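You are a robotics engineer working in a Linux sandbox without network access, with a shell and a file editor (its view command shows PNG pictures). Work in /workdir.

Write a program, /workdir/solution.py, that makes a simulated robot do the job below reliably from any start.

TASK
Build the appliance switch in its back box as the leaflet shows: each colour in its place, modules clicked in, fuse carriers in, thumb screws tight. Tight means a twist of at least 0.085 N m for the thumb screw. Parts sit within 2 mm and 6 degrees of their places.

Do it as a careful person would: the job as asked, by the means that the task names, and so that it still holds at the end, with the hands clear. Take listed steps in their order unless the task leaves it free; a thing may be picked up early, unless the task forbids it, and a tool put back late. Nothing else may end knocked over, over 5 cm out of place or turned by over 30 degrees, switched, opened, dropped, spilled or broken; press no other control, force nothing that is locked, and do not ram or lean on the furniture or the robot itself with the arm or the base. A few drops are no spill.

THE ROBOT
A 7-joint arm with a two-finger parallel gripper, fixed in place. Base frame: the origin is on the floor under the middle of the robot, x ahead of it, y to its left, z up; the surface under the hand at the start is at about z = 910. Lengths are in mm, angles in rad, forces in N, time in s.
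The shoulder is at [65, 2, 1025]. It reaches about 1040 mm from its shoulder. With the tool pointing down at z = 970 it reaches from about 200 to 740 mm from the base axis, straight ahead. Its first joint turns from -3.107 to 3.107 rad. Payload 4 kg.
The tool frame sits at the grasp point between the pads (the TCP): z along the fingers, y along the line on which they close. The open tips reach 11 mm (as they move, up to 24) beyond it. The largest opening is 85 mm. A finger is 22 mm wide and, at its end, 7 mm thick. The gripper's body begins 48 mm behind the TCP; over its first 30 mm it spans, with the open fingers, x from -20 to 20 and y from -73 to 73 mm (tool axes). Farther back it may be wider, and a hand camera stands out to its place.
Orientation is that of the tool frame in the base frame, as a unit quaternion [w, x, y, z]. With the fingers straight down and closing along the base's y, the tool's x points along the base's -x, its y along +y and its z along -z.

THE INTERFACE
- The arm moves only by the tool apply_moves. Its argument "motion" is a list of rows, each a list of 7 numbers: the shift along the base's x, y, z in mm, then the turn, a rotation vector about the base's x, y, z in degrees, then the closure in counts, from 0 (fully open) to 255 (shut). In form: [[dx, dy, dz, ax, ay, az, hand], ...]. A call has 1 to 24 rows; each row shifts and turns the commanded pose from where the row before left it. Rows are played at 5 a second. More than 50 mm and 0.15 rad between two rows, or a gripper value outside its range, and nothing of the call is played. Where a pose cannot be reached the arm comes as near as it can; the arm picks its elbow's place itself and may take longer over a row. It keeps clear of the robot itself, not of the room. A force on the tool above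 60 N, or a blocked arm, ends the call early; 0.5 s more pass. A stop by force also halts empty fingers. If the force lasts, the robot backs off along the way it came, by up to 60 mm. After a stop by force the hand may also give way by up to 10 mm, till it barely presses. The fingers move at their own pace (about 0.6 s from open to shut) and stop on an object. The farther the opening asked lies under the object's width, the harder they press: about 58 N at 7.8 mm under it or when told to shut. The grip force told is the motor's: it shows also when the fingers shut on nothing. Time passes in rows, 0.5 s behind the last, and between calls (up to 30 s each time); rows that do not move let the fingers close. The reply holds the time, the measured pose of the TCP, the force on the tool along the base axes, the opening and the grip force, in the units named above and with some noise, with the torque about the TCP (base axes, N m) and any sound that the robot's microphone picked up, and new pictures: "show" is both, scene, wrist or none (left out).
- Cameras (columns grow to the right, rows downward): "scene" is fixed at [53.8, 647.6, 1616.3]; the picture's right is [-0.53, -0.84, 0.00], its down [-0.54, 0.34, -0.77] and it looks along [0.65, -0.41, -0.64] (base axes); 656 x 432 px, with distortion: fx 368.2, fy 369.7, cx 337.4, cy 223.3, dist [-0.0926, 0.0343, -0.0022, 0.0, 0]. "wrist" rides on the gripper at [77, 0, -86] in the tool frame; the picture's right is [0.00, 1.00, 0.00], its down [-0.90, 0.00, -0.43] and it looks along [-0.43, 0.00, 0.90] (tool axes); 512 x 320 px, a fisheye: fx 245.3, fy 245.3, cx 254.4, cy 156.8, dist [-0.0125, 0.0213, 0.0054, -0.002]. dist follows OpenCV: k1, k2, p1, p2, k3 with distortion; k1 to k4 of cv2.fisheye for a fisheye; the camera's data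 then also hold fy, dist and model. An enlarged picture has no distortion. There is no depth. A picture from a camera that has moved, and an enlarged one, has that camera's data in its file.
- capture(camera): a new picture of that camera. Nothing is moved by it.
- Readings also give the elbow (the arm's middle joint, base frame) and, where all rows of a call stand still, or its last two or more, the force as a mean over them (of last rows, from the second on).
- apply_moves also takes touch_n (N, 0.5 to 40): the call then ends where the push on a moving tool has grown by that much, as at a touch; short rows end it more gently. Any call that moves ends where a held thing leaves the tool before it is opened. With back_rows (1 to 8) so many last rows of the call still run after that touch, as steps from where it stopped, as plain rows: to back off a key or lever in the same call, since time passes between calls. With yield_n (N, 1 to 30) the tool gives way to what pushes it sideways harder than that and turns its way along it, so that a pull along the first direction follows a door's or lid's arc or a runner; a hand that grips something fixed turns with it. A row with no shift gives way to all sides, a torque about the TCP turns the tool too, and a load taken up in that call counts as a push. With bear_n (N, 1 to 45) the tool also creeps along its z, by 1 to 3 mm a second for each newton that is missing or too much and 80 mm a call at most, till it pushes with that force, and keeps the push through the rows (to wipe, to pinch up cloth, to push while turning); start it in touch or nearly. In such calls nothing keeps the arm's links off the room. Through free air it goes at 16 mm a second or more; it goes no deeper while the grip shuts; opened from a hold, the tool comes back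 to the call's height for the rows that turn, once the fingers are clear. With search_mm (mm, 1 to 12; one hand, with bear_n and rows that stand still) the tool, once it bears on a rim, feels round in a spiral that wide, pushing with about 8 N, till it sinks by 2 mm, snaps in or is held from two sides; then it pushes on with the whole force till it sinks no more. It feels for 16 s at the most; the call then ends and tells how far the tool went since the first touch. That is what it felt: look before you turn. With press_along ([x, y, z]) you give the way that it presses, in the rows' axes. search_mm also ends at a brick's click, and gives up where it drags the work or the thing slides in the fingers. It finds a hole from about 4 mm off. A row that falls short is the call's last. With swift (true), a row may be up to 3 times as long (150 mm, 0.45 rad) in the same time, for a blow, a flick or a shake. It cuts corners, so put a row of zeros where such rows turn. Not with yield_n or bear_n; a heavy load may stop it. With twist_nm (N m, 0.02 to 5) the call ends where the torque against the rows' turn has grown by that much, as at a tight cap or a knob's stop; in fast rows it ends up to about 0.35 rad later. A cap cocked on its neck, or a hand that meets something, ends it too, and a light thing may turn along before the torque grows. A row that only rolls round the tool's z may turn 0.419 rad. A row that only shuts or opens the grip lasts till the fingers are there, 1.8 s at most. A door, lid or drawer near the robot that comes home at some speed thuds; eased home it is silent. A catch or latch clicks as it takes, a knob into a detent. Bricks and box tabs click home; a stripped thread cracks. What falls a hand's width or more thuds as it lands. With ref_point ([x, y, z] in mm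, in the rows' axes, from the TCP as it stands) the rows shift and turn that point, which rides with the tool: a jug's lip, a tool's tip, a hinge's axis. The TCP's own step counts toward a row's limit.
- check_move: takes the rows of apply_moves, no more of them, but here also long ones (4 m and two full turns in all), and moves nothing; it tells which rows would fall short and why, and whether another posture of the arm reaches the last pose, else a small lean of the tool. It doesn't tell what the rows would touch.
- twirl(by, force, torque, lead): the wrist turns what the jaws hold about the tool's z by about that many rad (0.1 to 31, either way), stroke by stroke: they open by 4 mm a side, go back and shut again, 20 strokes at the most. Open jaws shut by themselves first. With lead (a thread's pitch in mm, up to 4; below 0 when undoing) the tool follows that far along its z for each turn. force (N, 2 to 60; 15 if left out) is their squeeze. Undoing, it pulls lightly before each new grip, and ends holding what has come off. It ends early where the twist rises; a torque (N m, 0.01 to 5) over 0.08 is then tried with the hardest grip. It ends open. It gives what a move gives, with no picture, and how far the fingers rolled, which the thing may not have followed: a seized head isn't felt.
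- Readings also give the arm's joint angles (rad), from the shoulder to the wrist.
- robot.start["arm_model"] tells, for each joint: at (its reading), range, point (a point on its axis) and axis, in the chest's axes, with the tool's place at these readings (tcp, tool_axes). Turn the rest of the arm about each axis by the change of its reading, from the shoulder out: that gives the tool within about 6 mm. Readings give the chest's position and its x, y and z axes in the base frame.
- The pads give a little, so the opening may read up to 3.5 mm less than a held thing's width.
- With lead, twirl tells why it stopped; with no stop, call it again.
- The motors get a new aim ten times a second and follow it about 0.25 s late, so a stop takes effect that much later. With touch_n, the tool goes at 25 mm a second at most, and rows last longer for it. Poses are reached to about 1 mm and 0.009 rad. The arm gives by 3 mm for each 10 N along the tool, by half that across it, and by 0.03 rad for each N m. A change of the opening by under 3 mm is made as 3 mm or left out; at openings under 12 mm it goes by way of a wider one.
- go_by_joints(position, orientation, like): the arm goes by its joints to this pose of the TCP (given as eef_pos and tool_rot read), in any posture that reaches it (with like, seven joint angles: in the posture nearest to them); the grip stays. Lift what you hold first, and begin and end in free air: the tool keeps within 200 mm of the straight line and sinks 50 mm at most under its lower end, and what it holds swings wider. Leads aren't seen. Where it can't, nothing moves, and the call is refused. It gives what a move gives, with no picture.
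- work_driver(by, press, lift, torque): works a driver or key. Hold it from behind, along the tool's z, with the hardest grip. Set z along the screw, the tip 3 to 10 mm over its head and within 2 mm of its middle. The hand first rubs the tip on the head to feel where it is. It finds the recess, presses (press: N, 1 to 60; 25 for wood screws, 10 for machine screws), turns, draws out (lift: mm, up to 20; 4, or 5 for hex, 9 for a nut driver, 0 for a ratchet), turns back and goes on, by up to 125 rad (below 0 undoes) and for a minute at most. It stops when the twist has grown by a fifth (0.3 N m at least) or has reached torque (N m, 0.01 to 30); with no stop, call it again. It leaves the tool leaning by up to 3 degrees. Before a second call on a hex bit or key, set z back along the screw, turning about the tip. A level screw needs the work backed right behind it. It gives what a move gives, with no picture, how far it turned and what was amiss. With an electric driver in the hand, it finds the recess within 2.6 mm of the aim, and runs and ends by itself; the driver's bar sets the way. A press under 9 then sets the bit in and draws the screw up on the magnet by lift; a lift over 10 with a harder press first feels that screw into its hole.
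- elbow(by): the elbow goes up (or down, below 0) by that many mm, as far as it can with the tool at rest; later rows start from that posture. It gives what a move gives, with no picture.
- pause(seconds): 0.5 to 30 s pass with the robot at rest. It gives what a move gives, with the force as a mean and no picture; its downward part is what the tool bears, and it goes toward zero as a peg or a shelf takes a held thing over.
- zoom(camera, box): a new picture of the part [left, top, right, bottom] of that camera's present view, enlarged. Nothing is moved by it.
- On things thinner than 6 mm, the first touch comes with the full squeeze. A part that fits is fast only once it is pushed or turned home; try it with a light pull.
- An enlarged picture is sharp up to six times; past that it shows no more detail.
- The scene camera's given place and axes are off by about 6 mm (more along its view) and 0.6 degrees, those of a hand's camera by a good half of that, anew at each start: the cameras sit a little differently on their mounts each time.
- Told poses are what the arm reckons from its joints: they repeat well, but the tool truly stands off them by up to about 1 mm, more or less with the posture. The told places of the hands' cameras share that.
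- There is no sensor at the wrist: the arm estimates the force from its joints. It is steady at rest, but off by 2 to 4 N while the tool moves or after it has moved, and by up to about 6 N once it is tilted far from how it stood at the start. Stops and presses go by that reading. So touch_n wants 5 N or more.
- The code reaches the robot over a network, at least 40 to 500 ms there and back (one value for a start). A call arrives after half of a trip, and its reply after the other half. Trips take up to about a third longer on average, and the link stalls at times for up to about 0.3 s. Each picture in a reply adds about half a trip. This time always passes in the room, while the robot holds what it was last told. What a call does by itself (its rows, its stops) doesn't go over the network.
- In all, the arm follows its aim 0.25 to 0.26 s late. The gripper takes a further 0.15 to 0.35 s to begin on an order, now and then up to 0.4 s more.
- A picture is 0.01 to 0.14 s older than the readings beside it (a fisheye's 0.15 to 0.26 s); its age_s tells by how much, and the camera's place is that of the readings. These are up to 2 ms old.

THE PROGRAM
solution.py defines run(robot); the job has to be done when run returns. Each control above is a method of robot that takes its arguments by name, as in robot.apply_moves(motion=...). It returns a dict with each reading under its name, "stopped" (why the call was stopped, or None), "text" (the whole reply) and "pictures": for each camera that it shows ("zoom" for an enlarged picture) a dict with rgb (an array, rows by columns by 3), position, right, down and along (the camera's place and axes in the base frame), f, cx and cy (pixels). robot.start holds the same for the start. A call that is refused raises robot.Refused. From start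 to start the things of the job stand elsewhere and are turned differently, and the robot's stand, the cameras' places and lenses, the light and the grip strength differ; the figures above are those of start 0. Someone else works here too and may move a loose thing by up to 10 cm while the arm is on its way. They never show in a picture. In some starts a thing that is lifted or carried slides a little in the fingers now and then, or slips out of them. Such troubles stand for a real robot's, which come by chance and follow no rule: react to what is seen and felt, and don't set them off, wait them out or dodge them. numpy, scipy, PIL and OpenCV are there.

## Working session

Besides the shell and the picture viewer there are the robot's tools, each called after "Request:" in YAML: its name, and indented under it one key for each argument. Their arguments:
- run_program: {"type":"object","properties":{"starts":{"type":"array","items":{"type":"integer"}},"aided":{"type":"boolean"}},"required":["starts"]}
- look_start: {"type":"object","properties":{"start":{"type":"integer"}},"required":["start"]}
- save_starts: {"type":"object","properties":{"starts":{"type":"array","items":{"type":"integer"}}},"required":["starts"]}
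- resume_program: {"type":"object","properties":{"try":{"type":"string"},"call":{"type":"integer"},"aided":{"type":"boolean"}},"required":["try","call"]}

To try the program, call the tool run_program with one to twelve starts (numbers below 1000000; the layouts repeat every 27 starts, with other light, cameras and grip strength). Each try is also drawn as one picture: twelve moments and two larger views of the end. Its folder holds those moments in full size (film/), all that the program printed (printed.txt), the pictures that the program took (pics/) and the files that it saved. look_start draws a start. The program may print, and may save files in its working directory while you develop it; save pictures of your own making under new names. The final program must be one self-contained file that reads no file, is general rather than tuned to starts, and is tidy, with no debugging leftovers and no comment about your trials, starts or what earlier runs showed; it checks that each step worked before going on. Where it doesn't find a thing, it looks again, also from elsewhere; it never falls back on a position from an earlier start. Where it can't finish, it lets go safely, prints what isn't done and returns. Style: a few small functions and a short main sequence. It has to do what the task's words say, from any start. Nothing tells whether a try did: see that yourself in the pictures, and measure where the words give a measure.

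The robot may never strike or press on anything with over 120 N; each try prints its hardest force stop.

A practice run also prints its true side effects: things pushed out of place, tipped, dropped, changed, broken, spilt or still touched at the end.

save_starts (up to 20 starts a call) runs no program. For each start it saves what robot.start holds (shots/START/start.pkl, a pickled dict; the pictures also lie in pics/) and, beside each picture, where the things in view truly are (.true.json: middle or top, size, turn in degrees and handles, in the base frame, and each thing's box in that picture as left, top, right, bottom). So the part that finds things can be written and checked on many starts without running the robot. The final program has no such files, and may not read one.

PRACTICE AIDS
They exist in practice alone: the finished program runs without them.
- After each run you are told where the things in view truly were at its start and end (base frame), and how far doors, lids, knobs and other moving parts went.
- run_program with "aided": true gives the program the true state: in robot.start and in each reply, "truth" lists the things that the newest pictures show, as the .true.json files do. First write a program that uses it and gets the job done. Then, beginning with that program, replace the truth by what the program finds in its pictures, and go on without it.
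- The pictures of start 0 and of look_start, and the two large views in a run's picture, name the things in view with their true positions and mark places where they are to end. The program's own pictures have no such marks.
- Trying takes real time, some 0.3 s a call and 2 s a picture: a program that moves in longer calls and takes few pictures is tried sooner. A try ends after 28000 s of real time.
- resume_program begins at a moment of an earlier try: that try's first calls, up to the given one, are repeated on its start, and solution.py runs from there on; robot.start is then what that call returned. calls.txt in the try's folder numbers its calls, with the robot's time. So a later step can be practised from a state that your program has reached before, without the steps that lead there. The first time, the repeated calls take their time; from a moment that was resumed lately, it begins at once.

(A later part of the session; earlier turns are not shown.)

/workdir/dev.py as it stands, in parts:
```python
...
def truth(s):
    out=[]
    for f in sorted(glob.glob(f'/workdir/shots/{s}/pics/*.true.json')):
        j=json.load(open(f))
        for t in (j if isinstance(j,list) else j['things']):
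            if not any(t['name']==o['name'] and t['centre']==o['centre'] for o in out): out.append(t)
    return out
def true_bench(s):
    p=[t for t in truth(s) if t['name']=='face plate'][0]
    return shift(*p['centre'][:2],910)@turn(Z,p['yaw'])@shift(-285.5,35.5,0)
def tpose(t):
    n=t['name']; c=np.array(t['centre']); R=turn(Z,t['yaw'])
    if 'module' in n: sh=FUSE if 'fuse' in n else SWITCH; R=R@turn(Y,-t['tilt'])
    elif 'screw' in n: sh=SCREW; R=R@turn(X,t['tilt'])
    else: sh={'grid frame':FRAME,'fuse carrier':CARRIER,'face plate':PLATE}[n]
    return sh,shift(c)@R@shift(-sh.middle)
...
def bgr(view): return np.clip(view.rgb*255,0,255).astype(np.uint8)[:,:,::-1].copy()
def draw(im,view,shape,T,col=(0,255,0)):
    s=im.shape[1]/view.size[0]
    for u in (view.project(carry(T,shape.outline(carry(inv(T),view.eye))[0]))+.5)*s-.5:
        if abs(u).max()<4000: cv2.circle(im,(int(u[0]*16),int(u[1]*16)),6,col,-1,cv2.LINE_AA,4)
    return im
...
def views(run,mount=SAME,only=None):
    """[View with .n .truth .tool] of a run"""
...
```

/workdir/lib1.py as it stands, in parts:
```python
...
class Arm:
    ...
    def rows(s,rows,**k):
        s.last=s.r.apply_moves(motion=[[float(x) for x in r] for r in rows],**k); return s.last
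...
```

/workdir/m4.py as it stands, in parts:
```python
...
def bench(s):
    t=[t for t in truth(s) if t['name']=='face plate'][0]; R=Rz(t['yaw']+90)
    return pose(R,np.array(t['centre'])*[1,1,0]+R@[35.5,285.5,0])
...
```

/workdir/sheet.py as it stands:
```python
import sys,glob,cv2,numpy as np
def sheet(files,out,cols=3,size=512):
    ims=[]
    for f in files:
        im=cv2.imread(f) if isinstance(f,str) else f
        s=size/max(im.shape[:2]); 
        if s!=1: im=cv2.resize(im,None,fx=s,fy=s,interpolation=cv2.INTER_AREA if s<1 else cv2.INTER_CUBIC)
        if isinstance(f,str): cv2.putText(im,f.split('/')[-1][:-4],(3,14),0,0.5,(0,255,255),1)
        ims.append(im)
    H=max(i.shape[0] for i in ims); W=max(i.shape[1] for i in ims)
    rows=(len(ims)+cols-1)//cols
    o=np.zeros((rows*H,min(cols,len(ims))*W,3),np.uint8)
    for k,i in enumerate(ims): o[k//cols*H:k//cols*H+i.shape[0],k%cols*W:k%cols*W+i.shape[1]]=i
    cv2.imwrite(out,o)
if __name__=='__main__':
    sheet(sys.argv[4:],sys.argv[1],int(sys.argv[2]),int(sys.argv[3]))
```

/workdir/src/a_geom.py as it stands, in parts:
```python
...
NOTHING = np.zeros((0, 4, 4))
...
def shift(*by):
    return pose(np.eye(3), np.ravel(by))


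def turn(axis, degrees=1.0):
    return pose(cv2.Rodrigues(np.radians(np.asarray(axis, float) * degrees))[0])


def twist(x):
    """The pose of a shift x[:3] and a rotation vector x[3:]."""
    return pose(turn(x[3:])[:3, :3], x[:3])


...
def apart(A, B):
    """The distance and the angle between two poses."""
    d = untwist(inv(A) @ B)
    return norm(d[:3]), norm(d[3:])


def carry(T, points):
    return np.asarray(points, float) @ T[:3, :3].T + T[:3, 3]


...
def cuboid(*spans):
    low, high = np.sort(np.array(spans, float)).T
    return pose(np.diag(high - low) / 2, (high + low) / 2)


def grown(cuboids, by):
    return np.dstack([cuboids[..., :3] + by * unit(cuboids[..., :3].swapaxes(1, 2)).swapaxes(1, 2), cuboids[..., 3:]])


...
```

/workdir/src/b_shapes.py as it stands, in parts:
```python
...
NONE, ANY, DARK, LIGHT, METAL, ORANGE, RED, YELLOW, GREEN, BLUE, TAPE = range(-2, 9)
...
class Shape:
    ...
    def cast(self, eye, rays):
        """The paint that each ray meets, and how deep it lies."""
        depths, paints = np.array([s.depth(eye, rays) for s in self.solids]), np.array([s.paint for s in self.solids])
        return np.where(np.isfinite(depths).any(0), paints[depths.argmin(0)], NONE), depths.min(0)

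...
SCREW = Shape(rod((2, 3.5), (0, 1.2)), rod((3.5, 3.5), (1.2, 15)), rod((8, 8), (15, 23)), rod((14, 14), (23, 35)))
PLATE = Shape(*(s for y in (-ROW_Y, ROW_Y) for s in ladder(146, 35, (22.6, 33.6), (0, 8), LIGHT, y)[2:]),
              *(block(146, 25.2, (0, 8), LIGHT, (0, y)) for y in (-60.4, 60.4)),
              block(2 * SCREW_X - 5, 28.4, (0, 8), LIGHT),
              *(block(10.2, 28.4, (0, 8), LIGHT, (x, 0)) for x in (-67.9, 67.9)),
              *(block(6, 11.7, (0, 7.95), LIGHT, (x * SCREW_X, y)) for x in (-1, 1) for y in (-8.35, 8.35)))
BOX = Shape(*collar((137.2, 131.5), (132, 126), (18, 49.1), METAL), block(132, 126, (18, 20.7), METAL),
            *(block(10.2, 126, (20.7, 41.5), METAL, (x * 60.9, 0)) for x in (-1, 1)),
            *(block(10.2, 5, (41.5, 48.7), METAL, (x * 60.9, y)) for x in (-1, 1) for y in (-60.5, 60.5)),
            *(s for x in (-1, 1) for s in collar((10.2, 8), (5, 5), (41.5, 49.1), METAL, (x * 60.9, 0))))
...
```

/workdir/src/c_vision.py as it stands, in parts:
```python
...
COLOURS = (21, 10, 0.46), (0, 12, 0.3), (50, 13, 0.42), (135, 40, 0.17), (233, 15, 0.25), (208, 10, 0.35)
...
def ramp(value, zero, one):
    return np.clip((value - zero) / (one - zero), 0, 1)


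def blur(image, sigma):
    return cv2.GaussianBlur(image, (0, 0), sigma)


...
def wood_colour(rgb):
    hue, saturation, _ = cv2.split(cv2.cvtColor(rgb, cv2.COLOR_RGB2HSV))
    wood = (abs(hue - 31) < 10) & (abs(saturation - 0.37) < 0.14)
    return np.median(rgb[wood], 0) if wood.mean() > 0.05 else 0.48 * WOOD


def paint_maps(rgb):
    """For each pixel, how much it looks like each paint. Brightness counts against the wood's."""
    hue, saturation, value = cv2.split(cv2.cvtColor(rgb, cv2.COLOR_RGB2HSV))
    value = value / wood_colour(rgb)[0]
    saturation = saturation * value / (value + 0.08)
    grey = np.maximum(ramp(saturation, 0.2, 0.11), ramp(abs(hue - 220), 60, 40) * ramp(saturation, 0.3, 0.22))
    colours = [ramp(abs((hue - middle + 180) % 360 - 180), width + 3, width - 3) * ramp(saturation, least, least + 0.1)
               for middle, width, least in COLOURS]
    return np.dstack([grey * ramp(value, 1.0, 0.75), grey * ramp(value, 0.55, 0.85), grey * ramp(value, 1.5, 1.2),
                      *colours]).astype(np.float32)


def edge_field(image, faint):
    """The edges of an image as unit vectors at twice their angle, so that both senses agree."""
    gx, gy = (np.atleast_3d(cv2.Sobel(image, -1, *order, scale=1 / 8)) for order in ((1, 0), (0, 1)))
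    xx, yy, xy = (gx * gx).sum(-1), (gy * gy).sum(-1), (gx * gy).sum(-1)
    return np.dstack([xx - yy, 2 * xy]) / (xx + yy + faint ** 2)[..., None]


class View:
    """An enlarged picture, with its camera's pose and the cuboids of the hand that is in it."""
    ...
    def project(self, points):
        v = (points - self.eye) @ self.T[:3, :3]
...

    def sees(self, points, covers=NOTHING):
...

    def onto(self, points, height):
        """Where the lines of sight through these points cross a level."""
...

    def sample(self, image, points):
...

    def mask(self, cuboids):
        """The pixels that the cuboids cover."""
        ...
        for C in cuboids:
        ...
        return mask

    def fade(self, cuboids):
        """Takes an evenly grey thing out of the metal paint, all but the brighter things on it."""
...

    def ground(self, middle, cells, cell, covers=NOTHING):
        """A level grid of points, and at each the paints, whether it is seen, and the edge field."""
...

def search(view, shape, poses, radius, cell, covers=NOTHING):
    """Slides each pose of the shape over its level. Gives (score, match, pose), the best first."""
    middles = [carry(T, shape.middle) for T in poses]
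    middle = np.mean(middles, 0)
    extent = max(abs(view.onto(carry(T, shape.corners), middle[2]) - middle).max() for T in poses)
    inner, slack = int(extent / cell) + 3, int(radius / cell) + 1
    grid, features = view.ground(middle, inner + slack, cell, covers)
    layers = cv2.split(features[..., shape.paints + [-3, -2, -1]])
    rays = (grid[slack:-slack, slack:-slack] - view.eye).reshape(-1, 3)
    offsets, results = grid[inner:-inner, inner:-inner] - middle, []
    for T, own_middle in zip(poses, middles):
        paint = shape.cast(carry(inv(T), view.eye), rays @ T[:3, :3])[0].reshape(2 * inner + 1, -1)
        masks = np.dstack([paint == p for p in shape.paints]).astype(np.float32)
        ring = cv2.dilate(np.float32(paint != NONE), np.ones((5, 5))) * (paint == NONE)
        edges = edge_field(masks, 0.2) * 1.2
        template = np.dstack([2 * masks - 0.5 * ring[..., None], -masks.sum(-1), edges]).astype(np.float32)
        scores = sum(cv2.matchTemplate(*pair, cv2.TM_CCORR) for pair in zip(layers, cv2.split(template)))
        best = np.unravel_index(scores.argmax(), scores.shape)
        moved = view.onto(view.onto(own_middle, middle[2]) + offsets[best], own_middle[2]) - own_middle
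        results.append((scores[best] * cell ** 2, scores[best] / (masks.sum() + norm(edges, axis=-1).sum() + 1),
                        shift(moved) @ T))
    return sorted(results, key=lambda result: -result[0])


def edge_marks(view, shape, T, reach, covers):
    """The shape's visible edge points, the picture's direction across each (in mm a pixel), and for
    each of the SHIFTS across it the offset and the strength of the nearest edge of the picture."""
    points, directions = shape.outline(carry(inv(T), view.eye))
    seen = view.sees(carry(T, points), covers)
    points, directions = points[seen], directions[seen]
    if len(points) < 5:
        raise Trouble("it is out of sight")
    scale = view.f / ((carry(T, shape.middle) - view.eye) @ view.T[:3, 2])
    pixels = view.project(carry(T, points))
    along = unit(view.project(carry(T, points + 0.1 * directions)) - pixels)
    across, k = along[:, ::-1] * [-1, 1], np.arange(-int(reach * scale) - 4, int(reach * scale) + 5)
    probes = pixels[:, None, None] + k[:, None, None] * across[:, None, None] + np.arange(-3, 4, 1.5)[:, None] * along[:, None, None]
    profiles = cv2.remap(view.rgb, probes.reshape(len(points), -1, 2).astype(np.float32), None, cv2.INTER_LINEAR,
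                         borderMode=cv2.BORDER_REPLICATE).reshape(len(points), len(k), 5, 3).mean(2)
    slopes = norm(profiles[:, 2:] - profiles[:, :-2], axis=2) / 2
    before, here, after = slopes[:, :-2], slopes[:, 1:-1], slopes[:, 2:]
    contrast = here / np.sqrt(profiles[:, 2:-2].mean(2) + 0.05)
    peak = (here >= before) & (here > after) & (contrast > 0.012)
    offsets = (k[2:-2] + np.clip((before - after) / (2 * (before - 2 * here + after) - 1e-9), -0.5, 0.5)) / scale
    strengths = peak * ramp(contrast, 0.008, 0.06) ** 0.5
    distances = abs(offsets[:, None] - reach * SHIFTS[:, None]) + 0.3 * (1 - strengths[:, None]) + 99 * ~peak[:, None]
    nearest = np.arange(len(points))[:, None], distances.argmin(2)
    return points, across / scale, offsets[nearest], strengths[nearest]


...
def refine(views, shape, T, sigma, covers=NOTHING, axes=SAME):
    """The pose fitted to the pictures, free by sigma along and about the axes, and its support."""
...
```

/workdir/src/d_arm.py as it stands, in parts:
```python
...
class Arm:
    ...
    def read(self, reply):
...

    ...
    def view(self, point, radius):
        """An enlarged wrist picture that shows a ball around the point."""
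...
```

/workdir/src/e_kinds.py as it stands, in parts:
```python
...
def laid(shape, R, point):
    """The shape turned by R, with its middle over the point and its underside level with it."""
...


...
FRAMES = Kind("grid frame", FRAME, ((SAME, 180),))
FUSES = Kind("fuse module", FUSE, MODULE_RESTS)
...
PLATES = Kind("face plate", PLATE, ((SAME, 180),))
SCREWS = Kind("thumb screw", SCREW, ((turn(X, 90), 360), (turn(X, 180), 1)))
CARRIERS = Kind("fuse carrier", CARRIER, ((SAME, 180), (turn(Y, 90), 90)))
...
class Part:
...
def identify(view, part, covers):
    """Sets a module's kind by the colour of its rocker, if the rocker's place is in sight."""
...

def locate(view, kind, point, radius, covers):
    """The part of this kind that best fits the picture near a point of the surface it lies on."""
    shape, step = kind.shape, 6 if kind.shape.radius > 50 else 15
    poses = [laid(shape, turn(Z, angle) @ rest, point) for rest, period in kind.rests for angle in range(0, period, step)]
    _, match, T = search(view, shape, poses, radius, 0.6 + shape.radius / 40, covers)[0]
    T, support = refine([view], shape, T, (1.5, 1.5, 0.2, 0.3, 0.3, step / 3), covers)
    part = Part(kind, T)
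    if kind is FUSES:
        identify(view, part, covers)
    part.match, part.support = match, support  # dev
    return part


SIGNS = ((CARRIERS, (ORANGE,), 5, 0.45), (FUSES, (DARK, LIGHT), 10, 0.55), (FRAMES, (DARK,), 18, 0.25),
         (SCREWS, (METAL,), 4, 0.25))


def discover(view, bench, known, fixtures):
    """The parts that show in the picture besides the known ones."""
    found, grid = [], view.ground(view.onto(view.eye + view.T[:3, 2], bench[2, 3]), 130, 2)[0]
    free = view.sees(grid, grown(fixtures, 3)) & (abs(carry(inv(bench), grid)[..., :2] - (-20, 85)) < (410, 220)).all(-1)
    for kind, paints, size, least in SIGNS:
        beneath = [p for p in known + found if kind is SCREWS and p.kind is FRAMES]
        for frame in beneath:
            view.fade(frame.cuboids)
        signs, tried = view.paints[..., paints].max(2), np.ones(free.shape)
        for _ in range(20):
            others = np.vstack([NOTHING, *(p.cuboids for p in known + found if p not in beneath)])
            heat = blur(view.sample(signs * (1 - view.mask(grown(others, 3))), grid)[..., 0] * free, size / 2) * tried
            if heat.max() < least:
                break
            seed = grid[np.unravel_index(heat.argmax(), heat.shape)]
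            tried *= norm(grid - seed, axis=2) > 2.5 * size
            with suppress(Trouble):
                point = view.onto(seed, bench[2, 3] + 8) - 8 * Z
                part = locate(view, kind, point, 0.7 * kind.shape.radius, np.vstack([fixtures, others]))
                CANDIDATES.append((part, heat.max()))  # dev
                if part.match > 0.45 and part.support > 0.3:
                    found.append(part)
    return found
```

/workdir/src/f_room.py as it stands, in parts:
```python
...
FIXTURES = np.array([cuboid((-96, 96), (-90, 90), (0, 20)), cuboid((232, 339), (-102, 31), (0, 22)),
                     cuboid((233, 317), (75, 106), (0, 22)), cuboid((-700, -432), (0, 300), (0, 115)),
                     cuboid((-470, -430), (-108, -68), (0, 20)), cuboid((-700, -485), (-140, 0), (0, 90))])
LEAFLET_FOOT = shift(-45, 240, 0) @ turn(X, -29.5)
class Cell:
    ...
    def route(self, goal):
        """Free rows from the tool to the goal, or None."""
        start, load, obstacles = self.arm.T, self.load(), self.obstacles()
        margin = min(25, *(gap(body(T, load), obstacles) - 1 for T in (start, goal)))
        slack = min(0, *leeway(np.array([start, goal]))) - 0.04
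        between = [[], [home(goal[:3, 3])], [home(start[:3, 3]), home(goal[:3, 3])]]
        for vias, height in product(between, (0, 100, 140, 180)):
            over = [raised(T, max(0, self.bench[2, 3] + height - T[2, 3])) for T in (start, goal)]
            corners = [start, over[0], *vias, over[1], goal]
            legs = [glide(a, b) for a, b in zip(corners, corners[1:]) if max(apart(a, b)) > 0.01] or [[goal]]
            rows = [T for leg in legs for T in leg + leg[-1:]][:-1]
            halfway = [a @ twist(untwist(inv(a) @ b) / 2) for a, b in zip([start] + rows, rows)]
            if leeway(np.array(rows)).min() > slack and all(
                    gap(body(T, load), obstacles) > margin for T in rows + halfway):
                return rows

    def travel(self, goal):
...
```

```bash
cd /workdir
cat > /tmp/t8.py <<'E'
from dev import *
M={0:[-0.06,0.3,0.24,-0.27,-0.42,0.47],2:[0.25,1.06,0.94,0.3,0.09,-0.09],8:[-3.54,0.24,0.09,0.11,0.06,0.15],11:[-2.56,0.19,3.04,0,-0.4,-0.6]}
ims=[]
def crop(v,c,r):
    u=v.project(c); k=v.f/norm(c-v.eye)*r; A=np.array([[k/80,0,u[0]-k],[0,k/80,u[1]-k]]); w=lambda im: cv2.warpAffine(im,A,(160,160),flags=cv2.WARP_INVERSE_MAP|cv2.INTER_CUBIC)
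    h=cv2.cvtColor(v.rgb,cv2.COLOR_RGB2HSV); P=(v.paints[...,:3]*255).astype(np.uint8)
    return np.vstack([w(bgr(v)),w(np.dstack([(h[...,1]*500).clip(0,255).astype(np.uint8)]*3)),w(P)])
a=[];b=[]
for s in M:
    for v in views(f'015_start{s}',twist(M[s]),only=lambda k,n:k>=8):
        for t in truth(s):
            c=np.array(t['centre']); sh,T=tpose(t)
            if not v.sees(carry(T,sh.corners)).all(): continue
            if 'screw' in t['name']: a.append(crop(v,c,30))
            if 'module' in t['name']:
                m=search(v,sh,[T],8,1.3)[0][1]
                if m<.45: b.append(crop(v,c,40))
print(len(a),len(b)); sheet(a[:11]+[a[0]]*(11-len(a[:11]))+b[::2][:11],'v/a.png',11,480)
E
python3 /tmp/t8.py
```

```text
11 13
```

View /workdir/v/a.png

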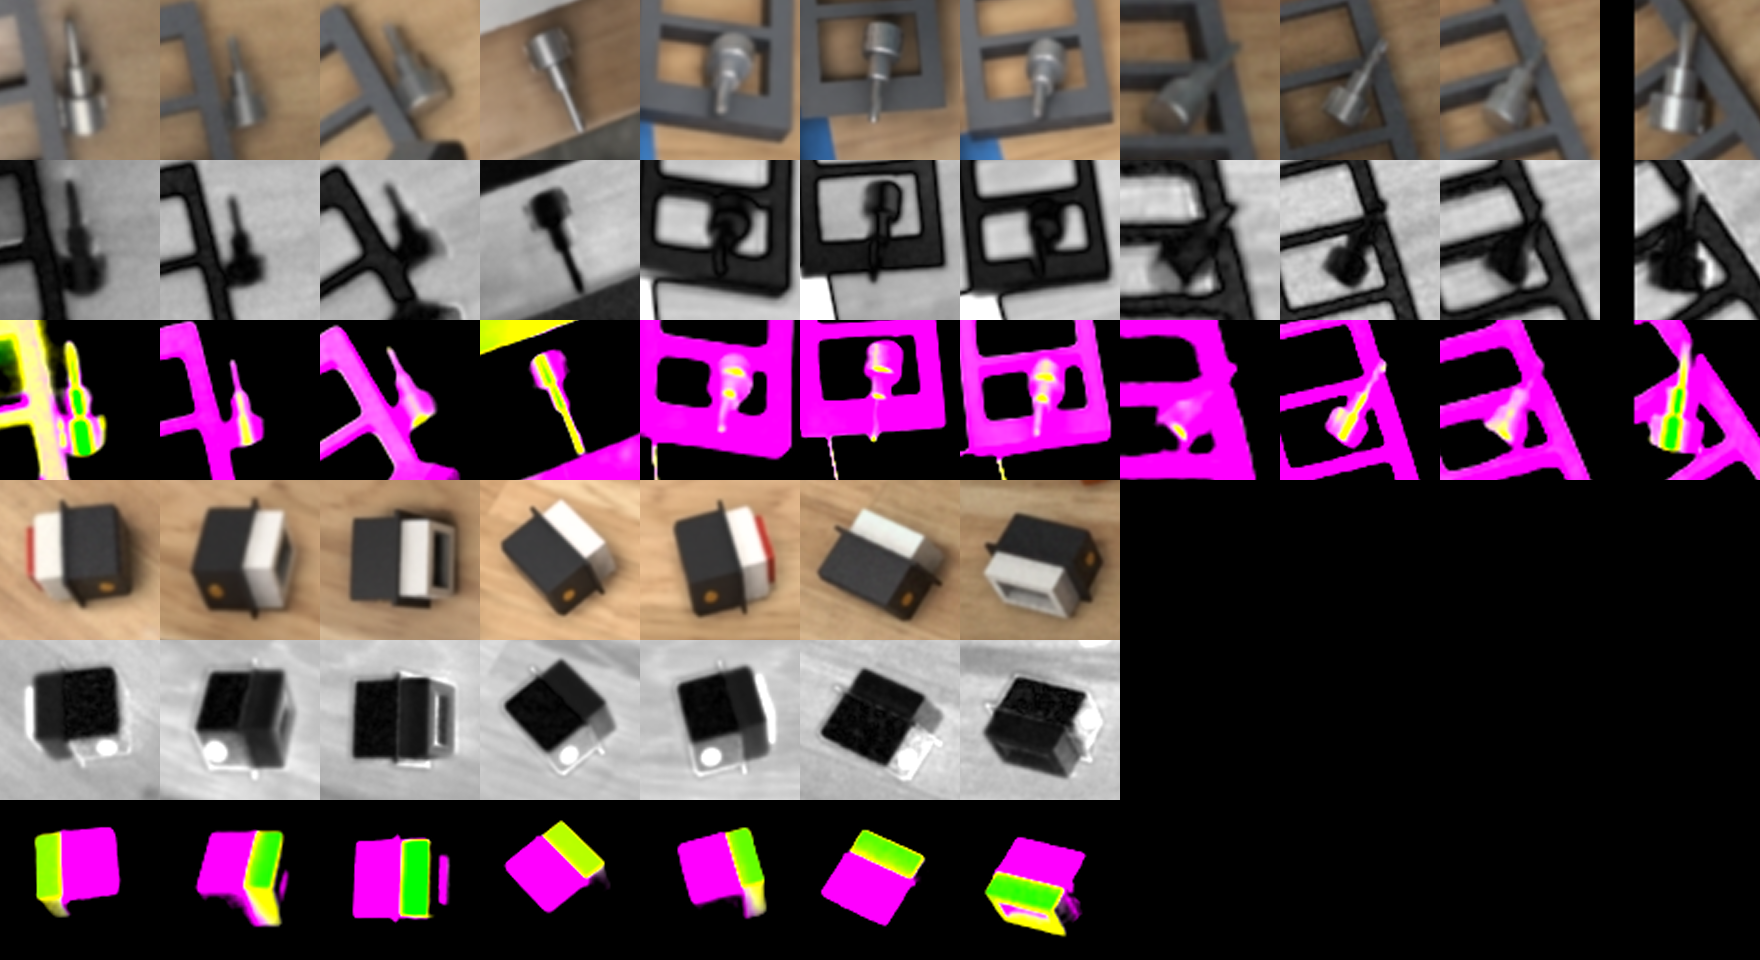

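```bash
cd /workdir; python3 - <<'E'
s=open('src/c_vision.py').read()
a=s.index("def paint_maps"); b=s.index("def edge_field")
s=s[:a]+'''def paint_maps(rgb):
    """For each pixel, how much it looks like each paint. Greyness and brightness count against the wood's."""
    hue, saturation, value = cv2.split(cv2.cvtColor(rgb, cv2.COLOR_RGB2HSV))
    value = value / wood_colour(rgb)[0]
    wood = np.float32((abs(hue - 30) < 12) & (saturation > 0.1) & (saturation < 0.55) & (value > 0.7))
    warmth = (cv2.blur(wood * saturation, (71, 71)) + 0.07) / (cv2.blur(wood, (71, 71)) + 0.2)
    warm = np.where(abs(hue - 220) < 60, 0.5, 1) * saturation / warmth
    grey = ramp(warm, 0.62, 0.38)
    colours = [ramp(abs((hue - middle + 180) % 360 - 180), width + 3, width - 3)
               * ramp(saturation * value / (value + 0.08), least, least + 0.1) for middle, width, least in COLOURS]
    return np.float32(np.dstack([np.maximum(grey * ramp(value, 1.0, 0.75), ramp(value, 0.33, 0.22)),
                                 grey * ramp(value, 0.55, 0.85), ramp(warm, 0.8, 0.55), *colours]))


'''+s[b:]
a=s.index("def search("); b=s.index("def edge_marks")
s=s[:a]+'''def template(shape, T, view, grid):
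    """Weights for the layers of View.ground that favour the shape at this pose, and their mass."""
    rays = (grid - view.eye).reshape(-1, 3) @ T[:3, :3]
    paint = shape.cast(carry(inv(T), view.eye), rays)[0].reshape(grid.shape[:2])
    masks = np.float32(np.dstack([paint == p for p in shape.paints]))
    ring = np.subtract(*(cv2.dilate(np.float32(paint != NONE), np.ones((n, n))) for n in (9, 3)))[..., None]
    edges = edge_field(masks, 0.2) * 1.2
    weights = np.dstack([2 * masks - ring * masks.sum((0, 1)) / ring.sum(), -masks.sum(-1), edges])
    return np.float32(weights), masks.sum(-1) + norm(edges, axis=-1)


def search(view, shape, poses, radius, cell, covers=NOTHING):
    """Slides each pose of the shape over its level. Gives the best, and how well its seen part matches."""
    middles = [carry(T, shape.middle) for T in poses]
    middle, results = np.mean(middles, 0), []
    extent = max(abs(view.onto(carry(T, shape.corners), middle[2]) - middle).max() for T in poses)
    inner, slack = int(extent / cell) + 5, int(radius / cell) + 1
    grid, features = view.ground(middle, inner + slack, cell, covers)
    layers = cv2.split(features[..., shape.paints + [-3, -2, -1]])
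    for T, own_middle in zip(poses, middles):
        weights, mass = template(shape, T, view, grid[slack:-slack, slack:-slack])
        scores = sum(cv2.matchTemplate(*pair, cv2.TM_CCORR) for pair in zip(layers, cv2.split(weights)))
        i, j = np.unravel_index(scores.argmax(), scores.shape)
        moved = view.onto(view.onto(own_middle, middle[2]) + grid[i + inner, j + inner] - middle, own_middle[2])
        seen = layers[-3][i:i + len(mass), j:j + len(mass)]
        results.append((scores[i, j], shift(moved - own_middle) @ T, scores[i, j] / ((mass * (0.1 + seen)).sum() + 1)))
    return max(results, key=lambda result: result[0])[1:]


'''+s[b:]
open('src/c_vision.py','w').write(s)
s=open('src/e_kinds.py').read()
s=s.replace("((turn(X, 90), 360), (turn(X, 180), 1))","((turn(X, 90), 360), (turn(X, 110), 360), (turn(X, 180), 1))")
a=s.index("def locate(")
s=s[:a]+'''def locate(view, kind, point, radius, covers):
    """The part of this kind that the picture shows near a point of the surface it lies on, or None."""
    shape, step = kind.shape, 6 if kind.shape.radius > 50 else 15
    poses = [laid(shape, turn(Z, angle) @ rest, point) for rest, period in kind.rests for angle in range(0, period, step)]
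    T, match = search(view, shape, poses, radius, 0.6 + shape.radius / 40, covers)
    support = 0  # dev
    if match > 0.25:
        T, support = refine([view], shape, T, (1.5, 1.5, 0.2, 0.3, 0.3, step / 3), covers)
    part = Part(kind, T)
    part.match, part.support = match, support  # dev
    CANDIDATES.append(part)  # dev
    if match > 0.25 and support > 0.35:
        if kind is FUSES:
            identify(view, part, covers)
        return part


SIGNS = ((CARRIERS, (ORANGE,), 5, 0.45), (FUSES, (DARK, LIGHT), 12, 0.8), (FRAMES, (DARK,), 18, 0.3),
         (SCREWS, (METAL,), 5, 0.45))
CANDIDATES = []  # dev


def discover(view, bench, known, fixtures):
    """The parts that show in the picture besides the known ones."""
    found, grid = [], view.ground(view.onto(view.eye + view.T[:3, 2], bench[2, 3]), 130, 2)[0]
    free = view.sees(grid, grown(fixtures, 3)) & (abs(carry(inv(bench), grid)[..., :2] - (-20, 85)) < (410, 220)).all(-1)
    for kind, paints, size, least in SIGNS:
        beneath = [p for p in known + found if kind is SCREWS and p.kind is FRAMES]
        for frame in beneath:
            view.fade(frame.cuboids)
        signs, untried = view.paints[..., paints].max(2), np.ones(free.shape)
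        for _ in range(12):
            others = np.vstack([NOTHING, *(p.cuboids for p in known + found if p not in beneath)])
            heat = blur(view.sample(signs * (1 - view.mask(grown(others, 3))), grid)[..., 0] * free, size / 3) * untried
            if heat.max() < least:
                break
            seed = grid[np.unravel_index(heat.argmax(), heat.shape)]
            untried *= norm(grid - seed, axis=2) > kind.shape.radius
            with suppress(Trouble):
                point = view.onto(seed, bench[2, 3] + 8) - 8 * Z
                found += filter(None, [locate(view, kind, point, 0.8 * kind.shape.radius, np.vstack([fixtures, others]))])
    return [p for p in found if view.sees(carry(p.T, p.kind.shape.corners)).mean() > 0.8]
'''
open('src/e_kinds.py','w').write(s)
s=open('src/f_room.py').read()
s=s.replace("rows = [T for leg in legs for T in leg + leg[-1:]][:-1]","rows = [T for leg in legs for T in leg + leg[-1:]]").replace("                return rows\n","                return rows + [goal]\n")
open('src/f_room.py','w').write(s)
E
cat > /tmp/t7.py <<'E'
from dev import *
import dev
M={0:[-0.06,0.3,0.24,-0.27,-0.42,0.47],2:[0.25,1.06,0.94,0.3,0.09,-0.09],8:[-3.54,0.24,0.09,0.11,0.06,0.15],11:[-2.56,0.19,3.04,0,-0.4,-0.6]}
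ims=[]; rows={}; bad=[]
def crop(v,p,col):
    c=p.middle; r=p.kind.shape.radius*1.3+8; u=v.project(c); k=v.f/norm(c-v.eye)*r; im=draw(cv2.resize(bgr(v),None,fx=2,fy=2),v,p.kind.shape,p.T,col); A=np.array([[k/80,0,u[0]-k],[0,k/80,u[1]-k]])*2
    im=cv2.warpAffine(im,A,(160,160),flags=cv2.WARP_INVERSE_MAP|cv2.INTER_CUBIC); cv2.putText(im,f'{p.match:.2f} {p.support:.2f} {p.kind.name[:6]}',(2,12),0,.42,(0,255,255)); return im
for s in M:
    B=true_bench(s); TR=[(t['name'],*tpose(t)) for t in truth(s)]; hit=set()
    fx=np.vstack([B@FIXTURES,B@BOX.cuboids,[B@LEAFLET_FOOT@cuboid((-400,400),(-10,10),(0,320))],B@shift(285.5,-35.5,22)@PLATE.cuboids])
    t=time.time(); nc=0
    for v in views(f'015_start{s}',twist(M[s]),only=lambda k,n:k>=8):
        dev.CANDIDATES.clear(); F=discover(v,B,[],fx); nc+=len(dev.CANDIDATES)
        for p in dev.CANDIDATES:
            i=min(range(len(TR)),key=lambda i:norm(carry(TR[i][2],TR[i][1].middle)-p.middle)); n,sh,T=TR[i]; d=norm(carry(T,sh.middle)-p.middle); a=apart(T,p.T)[1]; a=min(a,abs(180-a))
            ok=d<7 and p.kind.name in n and (a<10 or sh is SCREW)
            if p in F and ok: hit.add(i); rows.setdefault(p.kind.name.split()[-1],[]).append((p.match,p.support))
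            if (p in F and not ok) or (p.kind is SCREWS and p.match>.15): bad.append(crop(v,p,(0,255,0) if p in F else (0,0,255)))
    print(s,round(time.time()-t,1),nc,'missed',[TR[i][0] for i in range(len(TR)) if i not in hit])
for k in rows: print(k,len(rows[k]),*np.percentile(rows[k],[0,10,50],axis=0).T)
sheet(bad[:72],'v/a.png',12,160); print(len(bad))
E
python3 /tmp/t7.py
```

```text
0 43.4 150 missed ['face plate']
2 44.5 137 missed ['face plate']
8 31.3 91 missed ['face plate']
11 27.5 83 missed ['face plate']
carrier 54 [0.31 0.62 0.69] [0.54 0.62 0.69]
switch 40 [0.28 0.43 0.51] [0.42 0.53 0.6 ]
module 41 [0.35 0.46 0.59] [0.52 0.56 0.64]
frame 18 [0.41 0.51 0.53] [0.73 0.76 0.85]
screw 8 [0.31 0.32 0.38] [0.45 0.47 0.5 ]
219
```

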